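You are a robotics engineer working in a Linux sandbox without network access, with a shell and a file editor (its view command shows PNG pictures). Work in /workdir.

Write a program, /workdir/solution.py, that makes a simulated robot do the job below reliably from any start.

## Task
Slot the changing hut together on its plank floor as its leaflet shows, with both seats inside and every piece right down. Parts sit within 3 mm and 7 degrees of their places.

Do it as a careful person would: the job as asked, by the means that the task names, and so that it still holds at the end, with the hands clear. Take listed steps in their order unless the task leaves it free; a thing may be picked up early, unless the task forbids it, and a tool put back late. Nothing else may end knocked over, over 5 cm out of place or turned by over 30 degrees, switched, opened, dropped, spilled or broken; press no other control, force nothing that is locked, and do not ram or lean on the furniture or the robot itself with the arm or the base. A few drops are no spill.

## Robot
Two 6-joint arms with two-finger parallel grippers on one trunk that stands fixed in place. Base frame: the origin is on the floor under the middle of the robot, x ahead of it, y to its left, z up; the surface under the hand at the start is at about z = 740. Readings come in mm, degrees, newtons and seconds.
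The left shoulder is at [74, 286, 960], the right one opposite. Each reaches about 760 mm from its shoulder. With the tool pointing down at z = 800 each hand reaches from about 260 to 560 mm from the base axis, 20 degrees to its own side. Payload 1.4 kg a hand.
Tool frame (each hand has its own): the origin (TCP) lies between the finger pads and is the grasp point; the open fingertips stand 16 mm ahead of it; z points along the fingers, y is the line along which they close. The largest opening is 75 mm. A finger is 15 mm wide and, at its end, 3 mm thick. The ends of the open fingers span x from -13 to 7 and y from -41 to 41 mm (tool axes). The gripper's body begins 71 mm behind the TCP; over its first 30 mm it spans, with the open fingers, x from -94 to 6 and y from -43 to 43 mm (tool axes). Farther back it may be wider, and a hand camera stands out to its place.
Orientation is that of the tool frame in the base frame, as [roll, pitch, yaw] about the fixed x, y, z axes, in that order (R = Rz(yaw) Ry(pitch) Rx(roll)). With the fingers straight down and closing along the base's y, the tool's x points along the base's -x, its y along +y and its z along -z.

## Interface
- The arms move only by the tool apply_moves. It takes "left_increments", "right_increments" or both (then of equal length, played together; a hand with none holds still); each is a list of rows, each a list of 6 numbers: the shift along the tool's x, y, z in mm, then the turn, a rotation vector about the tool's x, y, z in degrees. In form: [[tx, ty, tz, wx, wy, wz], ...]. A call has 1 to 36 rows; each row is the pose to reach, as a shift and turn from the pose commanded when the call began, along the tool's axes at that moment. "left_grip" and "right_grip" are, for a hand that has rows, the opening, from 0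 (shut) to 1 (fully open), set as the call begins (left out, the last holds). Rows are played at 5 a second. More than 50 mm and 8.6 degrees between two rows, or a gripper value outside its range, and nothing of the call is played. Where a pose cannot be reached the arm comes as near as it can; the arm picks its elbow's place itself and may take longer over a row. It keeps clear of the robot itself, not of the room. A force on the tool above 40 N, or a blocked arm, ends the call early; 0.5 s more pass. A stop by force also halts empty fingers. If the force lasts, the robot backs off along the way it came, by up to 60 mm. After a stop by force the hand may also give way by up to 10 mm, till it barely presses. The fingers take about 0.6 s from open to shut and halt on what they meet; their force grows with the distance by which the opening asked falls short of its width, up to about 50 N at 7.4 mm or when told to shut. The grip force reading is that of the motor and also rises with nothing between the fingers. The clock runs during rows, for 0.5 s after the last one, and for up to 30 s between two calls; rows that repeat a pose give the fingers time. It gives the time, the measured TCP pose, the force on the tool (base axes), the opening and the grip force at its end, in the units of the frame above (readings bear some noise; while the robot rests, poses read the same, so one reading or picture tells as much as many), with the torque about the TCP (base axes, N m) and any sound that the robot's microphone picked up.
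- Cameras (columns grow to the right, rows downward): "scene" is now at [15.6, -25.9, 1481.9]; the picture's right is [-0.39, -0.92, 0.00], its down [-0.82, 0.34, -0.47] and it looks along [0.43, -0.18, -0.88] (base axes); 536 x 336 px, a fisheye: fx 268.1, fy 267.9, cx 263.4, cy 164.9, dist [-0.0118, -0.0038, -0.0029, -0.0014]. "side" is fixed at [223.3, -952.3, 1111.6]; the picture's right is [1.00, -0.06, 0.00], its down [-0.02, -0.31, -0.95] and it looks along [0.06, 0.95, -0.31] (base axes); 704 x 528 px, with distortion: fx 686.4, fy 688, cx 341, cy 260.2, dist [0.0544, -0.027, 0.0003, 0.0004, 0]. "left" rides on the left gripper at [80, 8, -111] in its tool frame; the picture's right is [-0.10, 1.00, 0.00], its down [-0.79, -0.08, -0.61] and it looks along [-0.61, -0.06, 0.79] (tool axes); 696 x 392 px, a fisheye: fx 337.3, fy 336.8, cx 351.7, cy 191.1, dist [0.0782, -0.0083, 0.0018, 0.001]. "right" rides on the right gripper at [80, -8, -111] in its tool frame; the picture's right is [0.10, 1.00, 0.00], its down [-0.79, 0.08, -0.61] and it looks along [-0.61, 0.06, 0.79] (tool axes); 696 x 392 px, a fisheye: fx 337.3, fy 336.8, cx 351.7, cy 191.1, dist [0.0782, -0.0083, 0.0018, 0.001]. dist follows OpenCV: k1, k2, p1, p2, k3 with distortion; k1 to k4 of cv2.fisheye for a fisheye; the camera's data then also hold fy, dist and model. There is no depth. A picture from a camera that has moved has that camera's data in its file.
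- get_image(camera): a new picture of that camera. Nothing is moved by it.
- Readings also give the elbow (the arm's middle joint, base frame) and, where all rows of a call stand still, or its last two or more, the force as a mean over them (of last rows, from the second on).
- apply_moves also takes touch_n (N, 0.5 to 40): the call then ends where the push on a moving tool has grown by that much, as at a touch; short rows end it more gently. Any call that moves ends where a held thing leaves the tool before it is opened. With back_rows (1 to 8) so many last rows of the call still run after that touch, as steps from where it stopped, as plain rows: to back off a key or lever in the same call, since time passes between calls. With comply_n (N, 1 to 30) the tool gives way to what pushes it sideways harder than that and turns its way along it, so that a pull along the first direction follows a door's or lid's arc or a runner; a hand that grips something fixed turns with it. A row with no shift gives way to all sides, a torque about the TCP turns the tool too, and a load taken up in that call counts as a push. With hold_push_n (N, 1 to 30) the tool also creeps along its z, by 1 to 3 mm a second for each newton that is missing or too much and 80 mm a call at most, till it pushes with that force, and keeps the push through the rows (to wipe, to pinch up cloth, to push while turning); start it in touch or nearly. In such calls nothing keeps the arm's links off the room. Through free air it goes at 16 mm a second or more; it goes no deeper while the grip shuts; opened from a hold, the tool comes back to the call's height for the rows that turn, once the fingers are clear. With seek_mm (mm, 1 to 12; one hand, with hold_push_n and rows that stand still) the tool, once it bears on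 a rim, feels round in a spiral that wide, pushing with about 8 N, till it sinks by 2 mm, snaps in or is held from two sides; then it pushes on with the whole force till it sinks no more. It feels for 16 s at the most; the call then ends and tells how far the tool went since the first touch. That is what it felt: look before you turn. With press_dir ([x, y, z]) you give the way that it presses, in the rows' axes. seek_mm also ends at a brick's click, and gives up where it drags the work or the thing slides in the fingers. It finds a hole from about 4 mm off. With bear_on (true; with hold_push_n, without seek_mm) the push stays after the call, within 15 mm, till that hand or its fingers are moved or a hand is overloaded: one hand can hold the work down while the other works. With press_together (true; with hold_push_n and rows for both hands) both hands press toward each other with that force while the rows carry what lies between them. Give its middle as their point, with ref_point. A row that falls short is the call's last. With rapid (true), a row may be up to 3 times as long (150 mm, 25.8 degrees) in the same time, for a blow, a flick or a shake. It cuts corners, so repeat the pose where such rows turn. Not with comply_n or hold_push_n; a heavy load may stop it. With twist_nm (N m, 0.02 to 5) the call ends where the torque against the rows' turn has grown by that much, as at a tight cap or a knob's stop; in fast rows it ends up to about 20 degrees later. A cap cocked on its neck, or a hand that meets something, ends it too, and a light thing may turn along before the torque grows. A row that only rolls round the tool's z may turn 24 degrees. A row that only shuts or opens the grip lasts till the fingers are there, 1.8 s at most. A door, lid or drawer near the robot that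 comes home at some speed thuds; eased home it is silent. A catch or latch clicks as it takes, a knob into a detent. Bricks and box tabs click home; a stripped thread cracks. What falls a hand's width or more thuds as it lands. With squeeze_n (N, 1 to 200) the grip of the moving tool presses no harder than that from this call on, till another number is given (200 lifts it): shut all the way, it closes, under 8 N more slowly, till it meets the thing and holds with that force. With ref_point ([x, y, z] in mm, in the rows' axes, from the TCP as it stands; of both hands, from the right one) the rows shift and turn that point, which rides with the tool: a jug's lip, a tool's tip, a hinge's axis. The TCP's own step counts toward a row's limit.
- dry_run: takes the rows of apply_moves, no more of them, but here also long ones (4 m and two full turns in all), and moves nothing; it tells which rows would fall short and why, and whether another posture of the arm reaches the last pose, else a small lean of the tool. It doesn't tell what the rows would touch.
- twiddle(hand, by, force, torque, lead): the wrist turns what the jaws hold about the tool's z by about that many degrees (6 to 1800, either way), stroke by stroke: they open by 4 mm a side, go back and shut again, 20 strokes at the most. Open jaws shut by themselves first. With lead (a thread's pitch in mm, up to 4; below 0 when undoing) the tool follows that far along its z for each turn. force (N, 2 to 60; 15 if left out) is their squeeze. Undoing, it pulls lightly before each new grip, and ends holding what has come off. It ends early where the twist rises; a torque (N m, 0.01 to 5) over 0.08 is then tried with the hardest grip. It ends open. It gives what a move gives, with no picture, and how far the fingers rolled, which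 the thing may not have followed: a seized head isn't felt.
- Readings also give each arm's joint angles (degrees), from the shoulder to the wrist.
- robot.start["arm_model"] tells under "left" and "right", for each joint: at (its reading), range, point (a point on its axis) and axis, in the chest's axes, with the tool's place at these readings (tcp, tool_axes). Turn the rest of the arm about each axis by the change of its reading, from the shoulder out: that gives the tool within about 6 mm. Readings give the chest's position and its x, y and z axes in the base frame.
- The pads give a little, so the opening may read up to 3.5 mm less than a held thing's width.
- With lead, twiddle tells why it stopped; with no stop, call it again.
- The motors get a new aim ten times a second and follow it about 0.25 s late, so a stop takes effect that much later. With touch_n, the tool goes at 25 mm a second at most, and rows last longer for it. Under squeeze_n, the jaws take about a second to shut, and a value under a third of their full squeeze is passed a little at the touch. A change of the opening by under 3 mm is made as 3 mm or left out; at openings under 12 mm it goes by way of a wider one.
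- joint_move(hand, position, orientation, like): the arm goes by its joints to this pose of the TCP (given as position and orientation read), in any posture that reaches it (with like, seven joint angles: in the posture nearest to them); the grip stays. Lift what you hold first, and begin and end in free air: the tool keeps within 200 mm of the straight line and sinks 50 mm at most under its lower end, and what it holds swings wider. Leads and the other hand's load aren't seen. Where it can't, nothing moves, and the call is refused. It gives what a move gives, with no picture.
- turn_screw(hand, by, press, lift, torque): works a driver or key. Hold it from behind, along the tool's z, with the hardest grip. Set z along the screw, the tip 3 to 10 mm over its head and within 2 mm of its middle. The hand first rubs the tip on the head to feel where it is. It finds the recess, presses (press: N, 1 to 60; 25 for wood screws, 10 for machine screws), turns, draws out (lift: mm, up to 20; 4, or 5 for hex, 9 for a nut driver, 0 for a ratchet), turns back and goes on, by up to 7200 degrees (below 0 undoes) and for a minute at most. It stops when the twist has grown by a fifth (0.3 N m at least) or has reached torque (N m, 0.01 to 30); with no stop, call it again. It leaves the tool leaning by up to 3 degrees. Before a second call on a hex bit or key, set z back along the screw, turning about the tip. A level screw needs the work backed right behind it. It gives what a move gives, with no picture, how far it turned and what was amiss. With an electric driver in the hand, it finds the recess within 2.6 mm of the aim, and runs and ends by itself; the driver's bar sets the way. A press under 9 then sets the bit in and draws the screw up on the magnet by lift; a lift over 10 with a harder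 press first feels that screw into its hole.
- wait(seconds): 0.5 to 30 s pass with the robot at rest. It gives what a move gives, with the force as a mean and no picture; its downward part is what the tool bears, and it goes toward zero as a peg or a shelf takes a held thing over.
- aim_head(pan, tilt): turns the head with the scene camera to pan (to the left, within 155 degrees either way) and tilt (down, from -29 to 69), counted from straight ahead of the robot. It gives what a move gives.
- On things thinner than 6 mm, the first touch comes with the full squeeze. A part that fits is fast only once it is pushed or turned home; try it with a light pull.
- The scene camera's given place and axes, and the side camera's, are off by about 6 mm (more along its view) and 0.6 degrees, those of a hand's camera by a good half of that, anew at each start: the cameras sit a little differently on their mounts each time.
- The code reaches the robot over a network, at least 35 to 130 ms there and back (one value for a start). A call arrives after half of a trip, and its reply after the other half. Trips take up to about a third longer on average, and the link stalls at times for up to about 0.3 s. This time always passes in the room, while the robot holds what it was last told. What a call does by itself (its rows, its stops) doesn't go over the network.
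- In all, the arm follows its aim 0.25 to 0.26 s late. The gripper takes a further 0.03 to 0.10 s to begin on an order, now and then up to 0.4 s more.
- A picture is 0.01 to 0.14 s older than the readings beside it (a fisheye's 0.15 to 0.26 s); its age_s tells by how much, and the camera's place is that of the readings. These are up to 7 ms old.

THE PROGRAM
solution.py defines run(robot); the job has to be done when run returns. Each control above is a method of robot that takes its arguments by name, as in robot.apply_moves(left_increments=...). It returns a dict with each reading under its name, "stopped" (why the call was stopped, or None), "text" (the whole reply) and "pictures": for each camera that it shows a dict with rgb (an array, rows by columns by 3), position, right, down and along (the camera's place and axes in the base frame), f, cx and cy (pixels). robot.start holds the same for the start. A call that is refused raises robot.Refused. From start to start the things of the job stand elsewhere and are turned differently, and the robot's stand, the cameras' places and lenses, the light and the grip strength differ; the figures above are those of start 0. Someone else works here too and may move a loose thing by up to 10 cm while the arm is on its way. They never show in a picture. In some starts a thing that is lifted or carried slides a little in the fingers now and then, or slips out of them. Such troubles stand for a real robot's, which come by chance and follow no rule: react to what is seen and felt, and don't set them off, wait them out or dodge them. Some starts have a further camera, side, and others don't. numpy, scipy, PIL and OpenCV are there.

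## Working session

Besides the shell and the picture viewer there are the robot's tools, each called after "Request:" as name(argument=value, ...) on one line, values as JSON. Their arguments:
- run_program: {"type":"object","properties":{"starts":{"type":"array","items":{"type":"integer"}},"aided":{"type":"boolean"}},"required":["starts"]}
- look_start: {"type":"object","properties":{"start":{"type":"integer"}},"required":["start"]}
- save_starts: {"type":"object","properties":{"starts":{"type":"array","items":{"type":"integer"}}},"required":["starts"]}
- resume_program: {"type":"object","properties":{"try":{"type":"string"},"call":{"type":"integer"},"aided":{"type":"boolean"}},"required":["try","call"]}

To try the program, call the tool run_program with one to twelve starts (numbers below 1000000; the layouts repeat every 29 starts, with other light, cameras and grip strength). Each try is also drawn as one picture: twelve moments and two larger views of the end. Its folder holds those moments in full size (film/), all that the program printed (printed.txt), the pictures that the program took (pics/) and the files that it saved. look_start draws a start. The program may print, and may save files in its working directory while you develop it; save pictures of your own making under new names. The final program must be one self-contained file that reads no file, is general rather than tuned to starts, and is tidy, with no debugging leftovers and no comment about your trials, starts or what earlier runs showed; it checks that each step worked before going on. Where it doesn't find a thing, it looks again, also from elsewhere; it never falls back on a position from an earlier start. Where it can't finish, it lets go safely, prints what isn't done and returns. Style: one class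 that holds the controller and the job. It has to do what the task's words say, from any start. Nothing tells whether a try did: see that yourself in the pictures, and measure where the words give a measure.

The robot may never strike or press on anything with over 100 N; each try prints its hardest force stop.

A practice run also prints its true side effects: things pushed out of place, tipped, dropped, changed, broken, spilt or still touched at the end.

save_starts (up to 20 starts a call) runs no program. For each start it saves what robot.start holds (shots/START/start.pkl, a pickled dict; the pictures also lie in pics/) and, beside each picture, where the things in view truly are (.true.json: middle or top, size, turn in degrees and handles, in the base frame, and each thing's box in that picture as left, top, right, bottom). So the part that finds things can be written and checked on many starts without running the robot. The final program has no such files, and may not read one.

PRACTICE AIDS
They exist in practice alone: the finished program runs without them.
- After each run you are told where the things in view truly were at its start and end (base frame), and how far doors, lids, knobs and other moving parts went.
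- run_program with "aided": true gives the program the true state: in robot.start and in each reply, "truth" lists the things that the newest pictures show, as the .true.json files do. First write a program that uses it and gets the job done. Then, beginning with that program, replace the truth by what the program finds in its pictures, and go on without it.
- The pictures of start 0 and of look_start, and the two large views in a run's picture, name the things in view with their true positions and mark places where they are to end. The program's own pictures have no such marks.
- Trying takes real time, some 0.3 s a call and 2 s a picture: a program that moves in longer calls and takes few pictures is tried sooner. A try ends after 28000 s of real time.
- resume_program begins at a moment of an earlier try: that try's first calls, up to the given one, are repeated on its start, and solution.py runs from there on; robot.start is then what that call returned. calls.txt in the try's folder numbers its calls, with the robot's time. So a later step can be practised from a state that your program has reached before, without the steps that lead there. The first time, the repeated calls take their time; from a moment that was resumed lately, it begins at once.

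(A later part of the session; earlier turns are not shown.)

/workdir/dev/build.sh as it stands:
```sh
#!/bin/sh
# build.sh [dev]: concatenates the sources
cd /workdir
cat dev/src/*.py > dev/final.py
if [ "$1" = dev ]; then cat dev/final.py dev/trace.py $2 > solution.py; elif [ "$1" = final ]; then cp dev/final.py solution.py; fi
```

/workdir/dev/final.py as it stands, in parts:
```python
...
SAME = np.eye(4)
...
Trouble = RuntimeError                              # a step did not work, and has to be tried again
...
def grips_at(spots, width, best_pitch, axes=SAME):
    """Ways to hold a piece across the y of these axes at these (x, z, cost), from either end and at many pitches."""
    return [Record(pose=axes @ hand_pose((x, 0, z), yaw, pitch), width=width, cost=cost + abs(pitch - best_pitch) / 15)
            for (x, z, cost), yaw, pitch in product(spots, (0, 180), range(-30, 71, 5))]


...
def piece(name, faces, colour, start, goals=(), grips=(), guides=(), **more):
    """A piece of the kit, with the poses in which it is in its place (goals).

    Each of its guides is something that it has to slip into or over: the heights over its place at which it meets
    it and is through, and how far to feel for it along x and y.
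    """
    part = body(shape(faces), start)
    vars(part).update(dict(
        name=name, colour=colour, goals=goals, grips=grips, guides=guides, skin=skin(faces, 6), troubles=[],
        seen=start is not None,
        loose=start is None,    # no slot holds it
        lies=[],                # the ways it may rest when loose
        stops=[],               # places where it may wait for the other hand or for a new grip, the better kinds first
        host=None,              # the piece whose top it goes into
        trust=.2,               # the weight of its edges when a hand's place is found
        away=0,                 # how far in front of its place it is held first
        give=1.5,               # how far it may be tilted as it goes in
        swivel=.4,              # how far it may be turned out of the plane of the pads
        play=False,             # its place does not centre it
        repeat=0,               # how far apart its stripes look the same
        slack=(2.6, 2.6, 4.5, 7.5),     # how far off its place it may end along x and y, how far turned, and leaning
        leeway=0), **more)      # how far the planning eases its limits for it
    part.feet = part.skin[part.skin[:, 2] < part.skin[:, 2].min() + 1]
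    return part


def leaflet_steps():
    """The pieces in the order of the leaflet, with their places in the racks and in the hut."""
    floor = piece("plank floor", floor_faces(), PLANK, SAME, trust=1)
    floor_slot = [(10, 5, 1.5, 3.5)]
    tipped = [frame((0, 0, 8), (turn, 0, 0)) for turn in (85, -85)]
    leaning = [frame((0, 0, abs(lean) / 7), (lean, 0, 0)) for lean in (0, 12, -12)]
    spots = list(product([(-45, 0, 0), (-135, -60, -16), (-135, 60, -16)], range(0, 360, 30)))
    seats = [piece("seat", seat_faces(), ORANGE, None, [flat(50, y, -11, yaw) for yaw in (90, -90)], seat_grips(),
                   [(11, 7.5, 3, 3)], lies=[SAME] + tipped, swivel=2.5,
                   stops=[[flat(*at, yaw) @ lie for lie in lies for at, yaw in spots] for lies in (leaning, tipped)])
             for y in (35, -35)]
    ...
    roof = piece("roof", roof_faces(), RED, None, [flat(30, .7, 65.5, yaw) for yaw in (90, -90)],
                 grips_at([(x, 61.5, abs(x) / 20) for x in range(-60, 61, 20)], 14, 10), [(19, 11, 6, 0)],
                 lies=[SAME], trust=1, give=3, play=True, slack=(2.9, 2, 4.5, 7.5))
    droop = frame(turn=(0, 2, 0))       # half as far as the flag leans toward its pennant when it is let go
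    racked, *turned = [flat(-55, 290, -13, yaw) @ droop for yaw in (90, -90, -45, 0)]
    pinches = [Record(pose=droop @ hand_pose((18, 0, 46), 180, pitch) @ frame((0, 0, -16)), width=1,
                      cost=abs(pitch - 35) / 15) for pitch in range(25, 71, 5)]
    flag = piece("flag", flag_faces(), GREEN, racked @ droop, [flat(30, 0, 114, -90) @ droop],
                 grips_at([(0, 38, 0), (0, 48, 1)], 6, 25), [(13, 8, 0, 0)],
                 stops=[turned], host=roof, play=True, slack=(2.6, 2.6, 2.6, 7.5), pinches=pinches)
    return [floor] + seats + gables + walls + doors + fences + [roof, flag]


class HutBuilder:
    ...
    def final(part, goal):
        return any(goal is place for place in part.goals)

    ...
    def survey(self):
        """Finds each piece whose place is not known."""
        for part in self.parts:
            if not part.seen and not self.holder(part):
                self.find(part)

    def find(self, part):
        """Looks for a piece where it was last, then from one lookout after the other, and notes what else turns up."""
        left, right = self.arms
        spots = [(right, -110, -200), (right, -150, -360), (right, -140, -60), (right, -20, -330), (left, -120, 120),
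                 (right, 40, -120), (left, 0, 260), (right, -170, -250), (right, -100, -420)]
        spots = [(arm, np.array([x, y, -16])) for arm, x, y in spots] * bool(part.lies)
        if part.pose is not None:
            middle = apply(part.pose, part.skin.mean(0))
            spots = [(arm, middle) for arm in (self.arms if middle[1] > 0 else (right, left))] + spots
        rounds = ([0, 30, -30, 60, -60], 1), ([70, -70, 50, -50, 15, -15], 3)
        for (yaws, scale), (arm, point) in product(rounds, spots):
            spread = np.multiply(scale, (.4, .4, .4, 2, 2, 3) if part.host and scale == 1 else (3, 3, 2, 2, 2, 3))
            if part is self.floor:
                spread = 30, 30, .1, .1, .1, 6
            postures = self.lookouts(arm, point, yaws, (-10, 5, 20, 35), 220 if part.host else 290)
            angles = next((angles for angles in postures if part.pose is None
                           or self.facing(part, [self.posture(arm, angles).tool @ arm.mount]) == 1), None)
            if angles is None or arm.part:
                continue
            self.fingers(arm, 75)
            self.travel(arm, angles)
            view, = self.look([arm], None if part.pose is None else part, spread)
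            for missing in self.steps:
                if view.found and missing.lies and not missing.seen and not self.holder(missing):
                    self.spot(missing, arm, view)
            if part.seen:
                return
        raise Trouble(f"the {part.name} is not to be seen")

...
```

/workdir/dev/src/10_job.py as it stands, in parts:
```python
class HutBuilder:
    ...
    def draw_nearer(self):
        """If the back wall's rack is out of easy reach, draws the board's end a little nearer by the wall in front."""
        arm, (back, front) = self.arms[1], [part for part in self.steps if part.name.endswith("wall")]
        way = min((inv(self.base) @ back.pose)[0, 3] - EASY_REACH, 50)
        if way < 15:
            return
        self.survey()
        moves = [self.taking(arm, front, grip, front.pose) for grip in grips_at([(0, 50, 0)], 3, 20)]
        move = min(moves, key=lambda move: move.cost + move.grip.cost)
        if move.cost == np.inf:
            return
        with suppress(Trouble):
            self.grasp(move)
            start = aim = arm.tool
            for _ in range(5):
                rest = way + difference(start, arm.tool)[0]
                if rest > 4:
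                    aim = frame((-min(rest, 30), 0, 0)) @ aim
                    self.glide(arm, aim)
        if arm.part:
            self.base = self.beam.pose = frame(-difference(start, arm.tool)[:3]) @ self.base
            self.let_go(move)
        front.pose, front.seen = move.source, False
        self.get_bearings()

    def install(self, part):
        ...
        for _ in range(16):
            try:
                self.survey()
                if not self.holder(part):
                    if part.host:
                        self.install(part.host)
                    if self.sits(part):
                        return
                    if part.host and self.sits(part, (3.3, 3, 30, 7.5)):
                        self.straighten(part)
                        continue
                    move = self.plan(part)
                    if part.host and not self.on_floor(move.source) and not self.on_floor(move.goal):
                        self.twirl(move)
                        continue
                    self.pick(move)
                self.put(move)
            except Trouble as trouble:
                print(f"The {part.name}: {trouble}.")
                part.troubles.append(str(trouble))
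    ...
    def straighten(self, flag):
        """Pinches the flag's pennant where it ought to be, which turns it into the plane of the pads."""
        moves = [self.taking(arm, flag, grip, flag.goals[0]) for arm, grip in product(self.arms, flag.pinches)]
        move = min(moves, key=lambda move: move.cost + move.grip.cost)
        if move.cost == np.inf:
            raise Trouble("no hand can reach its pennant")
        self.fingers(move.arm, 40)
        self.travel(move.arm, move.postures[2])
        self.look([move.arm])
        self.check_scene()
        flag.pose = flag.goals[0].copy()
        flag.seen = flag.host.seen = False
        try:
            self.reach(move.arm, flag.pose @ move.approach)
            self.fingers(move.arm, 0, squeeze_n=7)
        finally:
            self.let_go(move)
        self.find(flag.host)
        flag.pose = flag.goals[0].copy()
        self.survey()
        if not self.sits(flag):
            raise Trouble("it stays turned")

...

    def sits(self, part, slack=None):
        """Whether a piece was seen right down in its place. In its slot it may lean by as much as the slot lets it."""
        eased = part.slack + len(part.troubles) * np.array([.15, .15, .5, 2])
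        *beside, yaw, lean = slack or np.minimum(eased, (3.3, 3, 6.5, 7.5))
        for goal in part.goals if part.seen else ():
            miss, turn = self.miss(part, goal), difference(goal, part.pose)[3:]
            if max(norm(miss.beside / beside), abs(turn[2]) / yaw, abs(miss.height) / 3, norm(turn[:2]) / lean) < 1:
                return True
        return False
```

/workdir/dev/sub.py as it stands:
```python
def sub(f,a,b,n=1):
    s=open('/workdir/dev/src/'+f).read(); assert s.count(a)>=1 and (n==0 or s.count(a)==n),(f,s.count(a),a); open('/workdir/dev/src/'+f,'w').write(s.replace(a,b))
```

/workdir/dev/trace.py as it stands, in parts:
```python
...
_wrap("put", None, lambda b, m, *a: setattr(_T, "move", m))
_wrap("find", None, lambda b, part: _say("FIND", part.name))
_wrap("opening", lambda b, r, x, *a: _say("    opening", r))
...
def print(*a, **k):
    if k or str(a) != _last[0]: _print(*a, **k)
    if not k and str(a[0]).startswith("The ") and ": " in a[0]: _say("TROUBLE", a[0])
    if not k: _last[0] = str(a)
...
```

View /workdir/runs/036_start194/film.png

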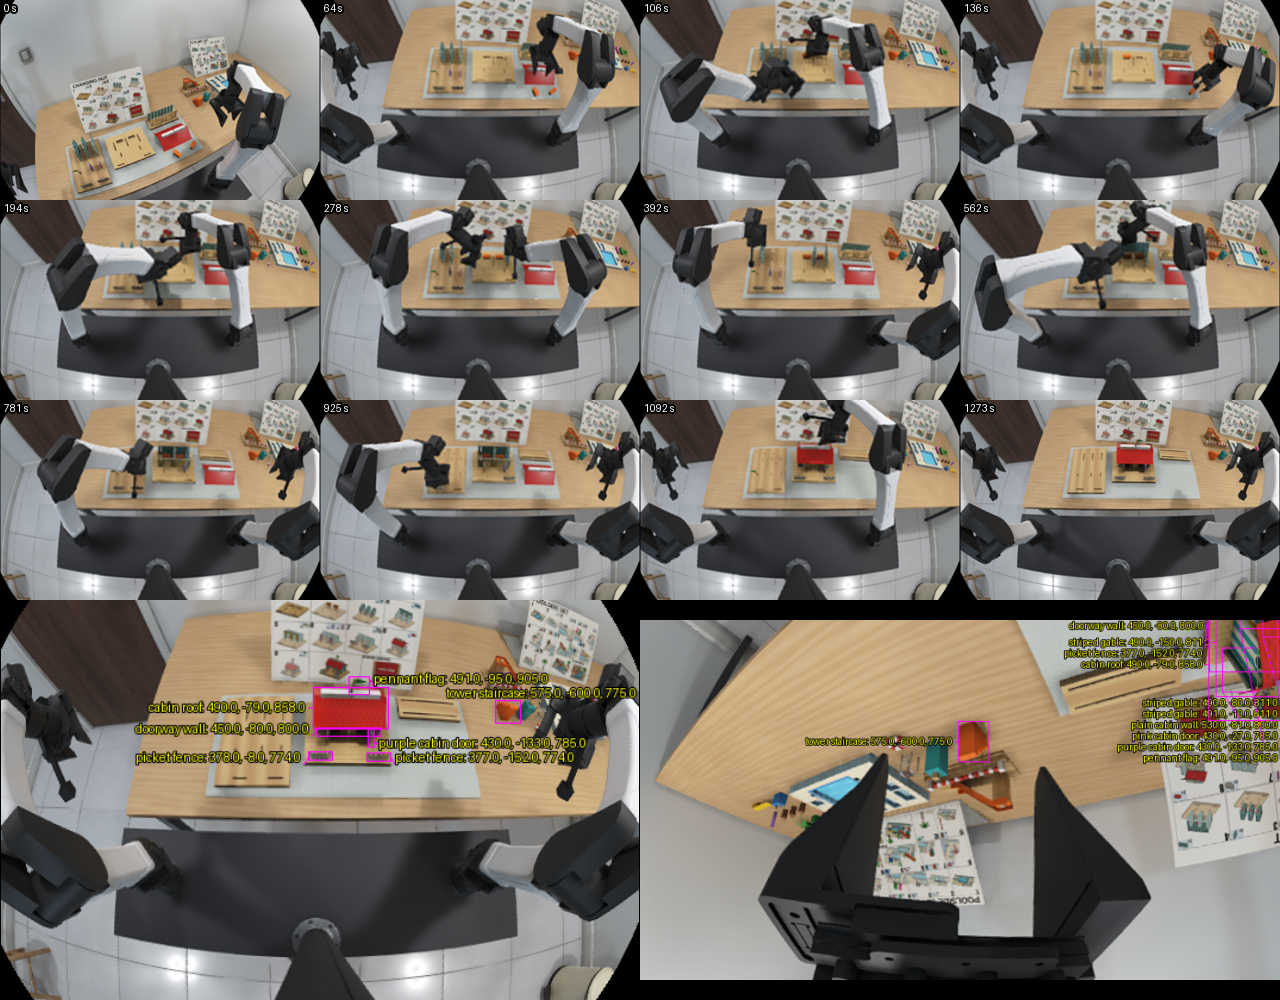

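```bash
cd /workdir; for s in 177 188 175 194 180 190; do echo "== $s"; awk '/PLAN.*flag.*final=True/{f=1} f' runs/036_start$s/trace.txt | grep -E 'look|FIND|DONE|TROUBLE|centre' | tail -9 | sed -E 's/look#[0-9]+ //; s/ [lr]\?? [0-9.]+\/[0-9]+,[0-9.]+\/[0-9]+(,R[0-9.]+\/[0-9]+)? \[[^]]*\]/ ./g' | cut -c1-170; done
```

```text
== 177
[ 1355|2660]   c485 . . | 1.00/38 inhand [-0.2  0.1 -0.1 -0.1 -0.1 -0.6] togoal [ 0.4 -0.1  0.0 -0.5 -0.3  0.5]
[ 1355|2660]   centre
[ 1360|2675]   c488 . . | 0.63/494 moved [-0.4 -0.2 -0.2  0.1 -0.0 -0.0] togoal [   1.3    0.0  -48.5    2.4   -0.0 -179.5]
[ 1360|2686]   c490 . . | 1.00/41 inhand [-0.1  0.0 -0.1 -0.1 -0.1 -0.3] togoal [ 0.4 -0.4  0.4 -0.3 -0.1 -0.3]
[ 1371|2705]   c495 . . | 0.82/417 moved [ 0.1  0.2  0.8 -0.3 -0.0  0.0] togoal [   1.3    0.2  -48.5    2.3    0.4 -179.5]
[ 1371|2708]   c497 . . | 0.96/115 moved [ 1.1 -0.3  0.0  0.1  2.4  2.4] togoal [ 0.9 -0.6 -0.4 -0.4  2.4  2.2]
[ 1378|2711] FIND flag
[ 1390|2719]   c502 . | 0.98/58 moved [-1.2  0.7  0.0 -0.1  0.1 -0.8] togoal [-0.4 -0.6 -0.3 -0.5  2.6  1.4]
[ 1390|2719] DONE flag 148 floor [-0.7 -0.5  0.0  0.0  0.0 -0.5]
== 188
[ 1430|2719]   c520 . . | 1.00/34 inhand [ 0.0 -0.1 -0.1  0.0 -0.0  0.1] togoal [-0.1 -0.3  6.2 -0.0 -0.2  0.2]
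[ 1436|2730]   c523 . . | 0.76/444 moved [-0.1  0.1  0.0  0.1  0.0  0.1] togoal [   1.6   -0.0  -48.5    3.0   -0.0 -179.6]
[ 1436|2737]   c525 . . | 0.95/20 inhand [-0.0  0.0 -0.1  0.0 -0.0 -0.0] togoal [-0.0  0.1  0.1 -0.0 -0.3  0.3]
[ 1436|2737]   centre
[ 1446|2752]   c530 . . | 0.70/407 moved [-0.5 -0.0  0.6 -0.3  0.0 -0.2] togoal [   1.7    0.3  -48.5    3.1    0.5 -179.8]
[ 1446|2756]   c532 . . | 1.00/106 moved [-0.0 -0.5 -0.4 -0.4  4.2 -2.3] togoal [-0.9  0.1 -0.7 -0.4  3.9 -1.9]
[ 1456|2761] FIND flag
[ 1469|2769]   c537 . | 0.93/46 moved [ 0.4  0.1  0.1 -0.5 -0.1  0.3] togoal [-0.8  0.2 -0.7 -0.9  3.7 -1.7]
[ 1469|2769] DONE flag 100 floor [ 1.3 -1.2  0.0  0.0  0.0  0.3]
== 175
[ 1362|2684]   c498 . . | 0.52/438 moved [-0.9 -0.0  0.1 -0.0  0.1  0.4] togoal [  1.5  -0.2 -48.5  -0.3  -1.8   0.5]
[ 1362|2699]   c500 . . | 1.00/44 inhand [-0.3  0.1  0.2 -0.0 -0.0 -0.1] togoal [-0.4 -0.3  0.7 -0.2  0.2  0.4]
[ 1369|2723]   c503 . . | 0.54/449 moved [-1.2 -0.0  0.0 -0.1 -0.1 -0.2] togoal [  1.6  -0.3 -48.5  -0.4  -1.9   0.3]
[ 1369|2737]   c505 . . | 1.00/41 inhand [-0.1 -0.0 -0.1  0.0  0.0 -0.1] togoal [ 0.2 -0.4  0.5  0.1  0.0 -0.4]
[ 1380|2762]   c510 . . | 0.74/385 moved [ 1.2 -0.8  1.1  0.5 -0.1 -0.3] togoal [  1.6   0.1 -48.5   0.2  -1.9  -0.0]
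[ 1380|2765]   c512 . . | 1.00/110 moved [-0.6 -0.7  0.2  0.9  3.6  0.2] togoal [-1.4  0.0 -0.4  1.0  3.7 -0.3]
[ 1390|2769] FIND flag
[ 1402|2777]   c517 . | 0.95/42 moved [-0.2  0.5 -0.0 -0.2  0.1  1.2] togoal [-1.2  0.1 -0.4  0.8  3.8  0.9]
[ 1402|2777] DONE flag 186 floor [1.3 0.7 0.0 0.0 0.0 0.2]
== 194
[ 1227|2435]   c449 . . | 0.67/417 moved [ 0.3 -0.0  0.0 -0.0  0.0  0.0] togoal [   1.6   -0.2  -48.5    2.9   -0.3 -179.7]
[ 1227|2450]   c451 . . | 0.98/47 inhand [-0.3 -0.0  0.3 -0.1 -0.1 -0.1] togoal [-1.2 -0.4  0.7  0.0 -0.1 -0.1]
[ 1234|2470]   c454 . . | 0.67/427 moved [ 0.6 -0.3 -0.2  0.1 -0.0 -0.0] togoal [   1.6   -0.2  -48.5    2.9   -0.4 -179.7]
[ 1234|2481]   c456 . . | 0.96/46 inhand [-0.2 -0.0  0.2 -0.1 -0.0 -0.1] togoal [-0.9 -0.5  0.5  0.1 -0.1 -0.3]
[ 1244|2500]   c461 . . | 0.74/382 moved [-1.0  0.5  0.7 -0.5  0.0 -0.2] togoal [  1.6   0.2 -48.5  -2.9  -0.3 180.0]
[ 1244|2504]   c463 . . | 0.99/110 moved [ 0.2 -0.4 -0.0  0.2  4.1  0.1] togoal [-1.5 -0.1 -0.3  0.4  4.0 -0.1]
[ 1255|2508] FIND flag
[ 1267|2516]   c468 . | 0.90/51 moved [-0.4  0.7 -0.1 -0.5  0.2  1.9] togoal [-1.3 -0.1 -0.3 -0.1  4.1  1.8]
[ 1267|2516] DONE flag 175 floor [1.0 0.9 0.0 0.0 0.0 0.1]
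== 180
[ 1202|2392] FIND flag
[ 1215|2400]   c444 . | 1.00/51 moved [-0.1 -0.1 -0.0 -0.4 -0.5 -4.0] togoal [-0.3  0.1 -0.2  0.5  2.6 -5.4]
[ 1215|2400] TROUBLE The flag: it does not sit right.
[ 1222|2405]   c447 .
[ 1237|2422] FIND roof
[ 1250|2431]   c457 . | 0.86/317 moved [ 0.0  0.6 -0.5 -0.4 -0.2 -0.2] togoal [  1.8  -0.1 -48.5  -0.1  -2.1  -0.1]
[ 1250|2431] FIND flag
[ 1262|2441]   c461 . | 1.00/53 moved [-0.2 -0.3 -0.1  0.3  2.5 -2.3] togoal [-0.1 -0.1 -0.1  0.3  2.5 -2.3]
[ 1262|2441] DONE flag 139 floor [-0.0 -0.5  0.0  0.0  0.0 -0.3]
== 190
[ 1217|2461] FIND flag
[ 1229|2469]   c468 . | 0.83/53 moved [-0.2  0.2 -0.0  0.3 -0.1 -0.4] togoal [-0.2 -0.1  0.2 -0.3  3.2 -4.4]
[ 1229|2469] TROUBLE The flag: it does not sit right.
[ 1237|2473]   c471 .
[ 1251|2487] FIND roof
[ 1257|2492]   c480 . | 0.68/261 moved [-0.2  0.6 -2.7  3.3  0.6 -0.6] togoal [  2.2  -2.6 -48.4  -4.2   4.8 179.3]
[ 1257|2492] FIND flag
[ 1261|2496]   c483 . | 0.87/54 moved [-0.1  0.1  0.0  1.7  1.9 -0.7] togoal [ 0.0  0.1  0.0  1.7  1.9 -0.7]
[ 1261|2496] DONE flag 125 floor [ 0.3 -0.4  0.0  0.0  0.0 -0.3]
```

```bash
cd /workdir; cat /tmp/yaw.py | head -30; cat dev/e17.py; cat dev/resume.py | head -50
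```

```text
import re,glob,sys
import numpy as np
truth={'032_start126':2,'032_start124':5,'032_start142':-4,'032_start120':0,'032_start121':3,'032_start129':-5,'032_start131':3,'032_start138':-1,'032_start139':-4,'031_start117':1}
for d in sorted(sum([glob.glob(f'runs/{a}_*') for a in sys.argv[1:]],[])):
    L=open(d+'/trace.txt').read().split('\n')
    i0=[i for i,l in enumerate(L) if 'PLAN' in l and 'flag' in l and 'final=True' in l]
    if not i0: continue
    print(d[5:],'truth',truth.get(d[5:]))
    for a,b in zip(i0,i0[1:]+[len(L)]):
        s='   '+re.sub(r'.*flag (\w+) final=\w+ cost \S+ w6 from \[.*\] (.*) to \[.*\] (.*) \(.*',r'\1 \2 > \3',L[a]); held=None; out=[]
        pre=None
        for l in L[a:b]:
            m=re.search(r'togoal \[([^\]]*)\]',l)
            if not m: continue
            v=np.array(m.group(1).split(),float)
            if 'inhand' in l: held=v
            elif 'moved' in l and abs(v[2])<8 and held is not None: out.append(f"{v[3:].round(1).tolist()} {re.search(r'[|] ([0-9./]+)',l).group(1)}")
            elif 'moved' in l and held is None and pre is None: pre=v
        print(s,'| pre',None if pre is None else round(pre[5],1),'held',None if held is None else held[[0,1,3,4,5]].round(1).tolist(),'after',' ; '.join(out))
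def dev_run(b):
    flag = b.steps[-1]; L, R = b.arms; roof = b.steps[-2]
    def tr(arm):
        _T.truth = None
        b.robot.get_image(camera=arm.name)
        g = lambda n: [x for x in _T.truth or [] if n in x['name']]
        t, r = g('flag'), g('roof')
        return (f"{t[0]['yaw'] + 90:3.0f}/{t[0]['tilt']:.0f} {t[0]['centre'][:2]}" if t else " ? ") + (f" R{r[0]['centre'][:2]}" if r else "")
    est = lambda: f"{(inv(b.floor.pose) @ roof.pose)[:2, 3] - (30, 0)} {roof.score:.2f}"
    flag.seen = False; b.survey()
    for k, (turn, dy) in enumerate(zip((8, -8, 12, -12, 6, -6, 9, -9), (3, 3, -2, -3, 2, 3, -4, 2))):
        goal = flag.goals[0]
        grip = min(flag.grips, key=lambda g: norm(difference(goal @ g.pose, hand_pose(apply(goal, (0, 0, 38)), 90, 27))))
        move = b.taking(R, flag, grip, flag.pose); move.goal = goal; _T.move = move
        try:
            b.grasp(move); b.urge(R, [displaced(goal, (0, dy, .5, 0, 0, turn))], 2); b.let_go(move)
        except Trouble as t: _print(t)
        roof.seen = flag.seen = False; b.survey()
        s = f"before {tr(R)} est {est()}"
        let_go = b.let_go; note = []
        def spy(m):
            let_go(m); keep = roof.pose
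            b.look([m.arm], roof, (1, 1, 1, .5, .5, .5)); note.append(f" | own {est()}"); roof.pose, roof.seen = keep, False
        b.let_go = spy
        try: b.straighten(flag)
        except Trouble as t: _print(t)
        del b.let_go
        _print(s + "".join(note), "find", est(), "true", tr(R), "flag", six(inv(flag.goals[0]) @ flag.pose), f"{flag.score:.2f}", flush=True)
    _print("floor", six(b.floor.pose))
# resume.py RUN CALL: builds a dev solution that goes on from that call of a run, with the state that the run had
import sys,pickle,base64,zlib,os
import numpy as np
run,call=sys.argv[1],int(sys.argv[2])
L=pickle.load(open(f'/workdir/runs/{run}/log.pkl','rb'))
e=next(e for e in L['log'] if e['kind']=='look' and e['n']>=call)
start=dict(L['start']); start['pictures']={k:dict(v,rgb=np.zeros_like(v['rgb'])) for k,v in start['pictures'].items()}
blob=base64.b64encode(zlib.compress(pickle.dumps((start,e['state'])))).decode()
open('/tmp/res.py','w').write(f'''
import base64, zlib
_START, _STATE = _pickle.loads(zlib.decompress(base64.b64decode("{blob}")))
def run(robot):
    _T.f = open("trace.txt", "w")
    r = _Robot(robot); r.start = _START
    b = HutBuilder(r); s = _STATE
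    b.base = b.beam.pose = s["base"]
    for p, (pose, loose, seen, goals) in zip(b.parts, s["parts"]):
        p.pose, p.loose, p.seen = pose, loose, seen
        for g, h in zip(p.goals, goals): g[:] = h
    now = r.wait(seconds=.5)
    for a, d in zip(b.arms, s["arms"]):
        vars(a).update(d); a.part = None; a.mounted = True
        b.read(a, now)
    b.anchor()
    b.get_bearings = b.draw_nearer = lambda: None
    hurry = b.hurry
    skip = [2]
    def first(arm, path):
        if skip[0]: skip[0] -= 1
        else: hurry(arm, path)
    b.hurry = first
    try:
        (globals().get("dev_run") or _dev_build)(b)
    finally:
        _pickle.dump(dict(log=_T.log, pics=_T.pics, start=_START, end=_state(b)), open("log.pkl", "wb"))
'''+(open(sys.argv[3]).read() if len(sys.argv)>3 else ''))
os.system('/workdir/dev/build.sh dev /tmp/res.py')
```

```bash
cd /workdir; python3 - <<'E'
import sys
sys.path.insert(0,'dev')
from sub import sub
sub('10_job.py','''                    if part.host and self.sits(part, (3.3, 3, 30, 7.5)):
                        self.straighten(part)
                        continue
''','''                    if self.planted(part):
                        self.straighten(part)
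                        continue
''')
sub('10_job.py','''        self.find(flag.host)
''','''        self.find(flag.host, (2, .7, .7, .5, .5, .7))
''')
sub('10_job.py','''        self.survey()
        if final and not self.sits(part):
            raise Trouble("it does not sit right")
''','''        self.survey()
        if self.planted(part):
            self.straighten(part)
        if final and not self.sits(part):
            raise Trouble("it does not sit right")
''')
sub('10_job.py','''    def sits(self, part, slack=None):
''','''    def planted(self, part):
        """Whether a piece is the flag and stands in the roof's hole, however it is turned."""
        return part.host and self.sits(part, (3.3, 3, 30, 7.5))

    def sits(self, part, slack=None):
''')
sub('07_pieces.py','slack=(2.6, 2.6, 2.6, 7.5), pinches=pinches)','stray=(.4, .4, .4, 2, 2, 3), pinches=pinches)')
sub('07_pieces.py','''        leeway=0), **more)''','''        stray=(3, 3, 2, 2, 2, 3),       # how far it is likely to be shifted and turned from where it was last
        leeway=0), **more)''')
sub('07_pieces.py','''PLANK, SAME, trust=1)''','''PLANK, SAME, trust=1, stray=(30, 30, .1, .1, .1, 6))''')
sub('25_seeing.py','''    def find(self, part):
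''','''    def find(self, part, stray=None):
''')
sub('25_seeing.py','''        rounds = ([0, 30, -30, 60, -60], 1), ([70, -70, 50, -50, 15, -15], 3)
        for (yaws, scale), (arm, point) in product(rounds, spots):
            spread = np.multiply(scale, (.4, .4, .4, 2, 2, 3) if part.host and scale == 1 else (3, 3, 2, 2, 2, 3))
            if part is self.floor:
                spread = 30, 30, .1, .1, .1, 6
''','''        wide = part.stray if part is self.floor else (9, 9, 6, 6, 6, 9)
        rounds = ([0, 30, -30, 60, -60], stray or part.stray), ([70, -70, 50, -50, 15, -15], wide)
        for (yaws, spread), (arm, point) in product(rounds, spots):
''')
E
sed -i 's/_wrap("find", None, lambda b, part: /_wrap("find", None, lambda b, part, *a: /' dev/trace.py
grep -n "stray" dev/src/*.py; dev/build.sh dev; awk 'length>120' dev/final.py; time dev/mockall.sh 3 9; for n in 3 9; do tail -12 /tmp/mock/$n/trace.txt | cut -c1-200; done
```

```text
dev/src/07_pieces.py:40:        stray=(3, 3, 2, 2, 2, 3),       # how far it is likely to be shifted and turned from where it was last
dev/src/07_pieces.py:48:    floor = piece("plank floor", floor_faces(), PLANK, SAME, trust=1, stray=(30, 30, .1, .1, .1, 6))
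dev/src/07_pieces.py:82:                 stops=[turned], host=roof, play=True, stray=(.4, .4, .4, 2, 2, 3), pinches=pinches)
dev/src/25_seeing.py:227:    def find(self, part, stray=None):
dev/src/25_seeing.py:236:        wide = part.stray if part is self.floor else (9, 9, 6, 6, 6, 9)
dev/src/25_seeing.py:237:        rounds = ([0, 30, -30, 60, -60], stray or part.stray), ([70, -70, 50, -50, 15, -15], wide)
3: The hut is built. ['3'] sim 794 real 311 pics 119 []  hits 4
9: The hut is built. ['9'] sim 869 real 274 pics 128 []  hits 4
[  765| 309]     glide c389 e59 off [-0.2 -0.4 -0.1] F [0 0 0]
[  765| 309] FIND roof
[  766| 309]   route right -> [-184.7 -435.9  291.5] y-31 p28 r-1 top 292 (0.1s)
[  772| 309]   route left -> [-85.6  -2.3 197.2] y-0 p35 r0 top 292 (0.1s)
[  777| 310]   look#341 c393 l 1.00/439,1.00/50 [ 0.0  0.1 -0.1  0.0 -0.0  0.0] | 1.00/266 moved [ 0.0  0.0  0.1 -0.0  0.0 -0.1] togoal [  1.7  -0.0 -48.5  -3.1   0.0 180.0]
[  777| 310] FIND flag
[  778| 310]   route left -> [-234.8  454.9  291.6] y36 p29 r-0 top 292 (0.1s)
[  784| 310]   route right -> [-29.2  -1.9 223.1] y-0 p35 r0 top 292 (0.1s)
[  789| 311]   look#345 c397 r 1.00/284,0.00/0,R1.00/218 [ 0.0  0.0 -0.0  0.0 -0.0 -0.0] | 1.00/58 moved [ 0.5 -0.1 -0.0  0.0  0.2  0.6] togoal [ 0.5 -0.0 -0.0  0.0  0.2  0.6]
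[  789| 311] DONE flag 114 floor [ 0.0  0.0  0.0  0.0  0.0 -0.0]
[  789| 311]   route right -> [-184.7 -435.9  291.5] y-31 p28 r-1 top 292 (0.1s)
[  794| 311] END rss 331
[  839| 272]     glide c426 e78 off [-0.0 -0.1  0.2] F [0 0 0]
[  839| 272] FIND roof
[  841| 272]   route right -> [-135.4 -365.8  263.0] y-37 p22 r2 top 263 (0.1s)
[  847| 272]   route left -> [-87.9  -6.1 195.5] y0 p35 r-0 top 290 (0.1s)
[  853| 273]   look#375 c430 l 1.00/421,1.00/42 [-0.0 -0.1 -0.0  0.0 -0.0 -0.0] | 1.00/264 moved [-0.1 -0.1 -0.1  0.1 -0.0 -0.0] togoal [   1.7    0.0  -48.5    3.2    0.0 -180.0]
[  853| 273] FIND flag
[  854| 273]   route left -> [-139.4  538.5  289.8] y35 p27 r2 top 290 (0.1s)
[  860| 273]   route right -> [ 10.0   2.9 239.3] y-0 p9 r3 top 276 (0.1s)
[  865| 274]   look#379 c434 r 1.00/588,0.00/0,R1.00/263 [-0.1 -0.0  0.0 -0.0  0.0 -0.0] | 1.00/45 moved [ 0.3  0.1 -0.0  0.0  0.5  0.4] togoal [ 0.3 -0.0 -0.0  0.0  0.5  0.4]
[  865| 274] DONE flag 147 floor [ 0.1 -0.0  0.0  0.0  0.0 -0.0]
[  865| 274]   route right -> [-135.4 -365.8  263.0] y-37 p22 r2 top 276 (0.1s)
[  869| 274] END rss 326
real	5m11.781s
user	9m39.824s
sys	0m1.610s
```

```bash
cd /workdir; python3 - <<'E'
import sys
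sys.path.insert(0,'dev')
from sub import sub
sub('07_pieces.py','''                 grips_at([(0, 38, 0), (0, 48, 1)], 6, 25), [(13, 8, 0, 0)],
                 stops=[turned], host=roof, play=True, stray=(.4, .4, .4, 2, 2, 3), pinches=pinches)
''','''                 grips_at([(0, 38, 0), (0, 48, 1)], 6, 25), [(13, 8, 0, 0)], stops=[turned], host=roof, play=True,
                 slack=(2.6, 2.6, 3.7, 7.5), stray=(.4, .4, .4, 2, 2, 3), pinches=pinches)
''')
E
dev/build.sh dev; awk 'length>120' dev/final.py; python3 -c "
import sys; sys.path.insert(0,'dev'); import final; print(len(final.leaflet_steps()))"; rm -rf dev/src_v12; cp -r dev/src dev/src_v12
```

```text
14
```

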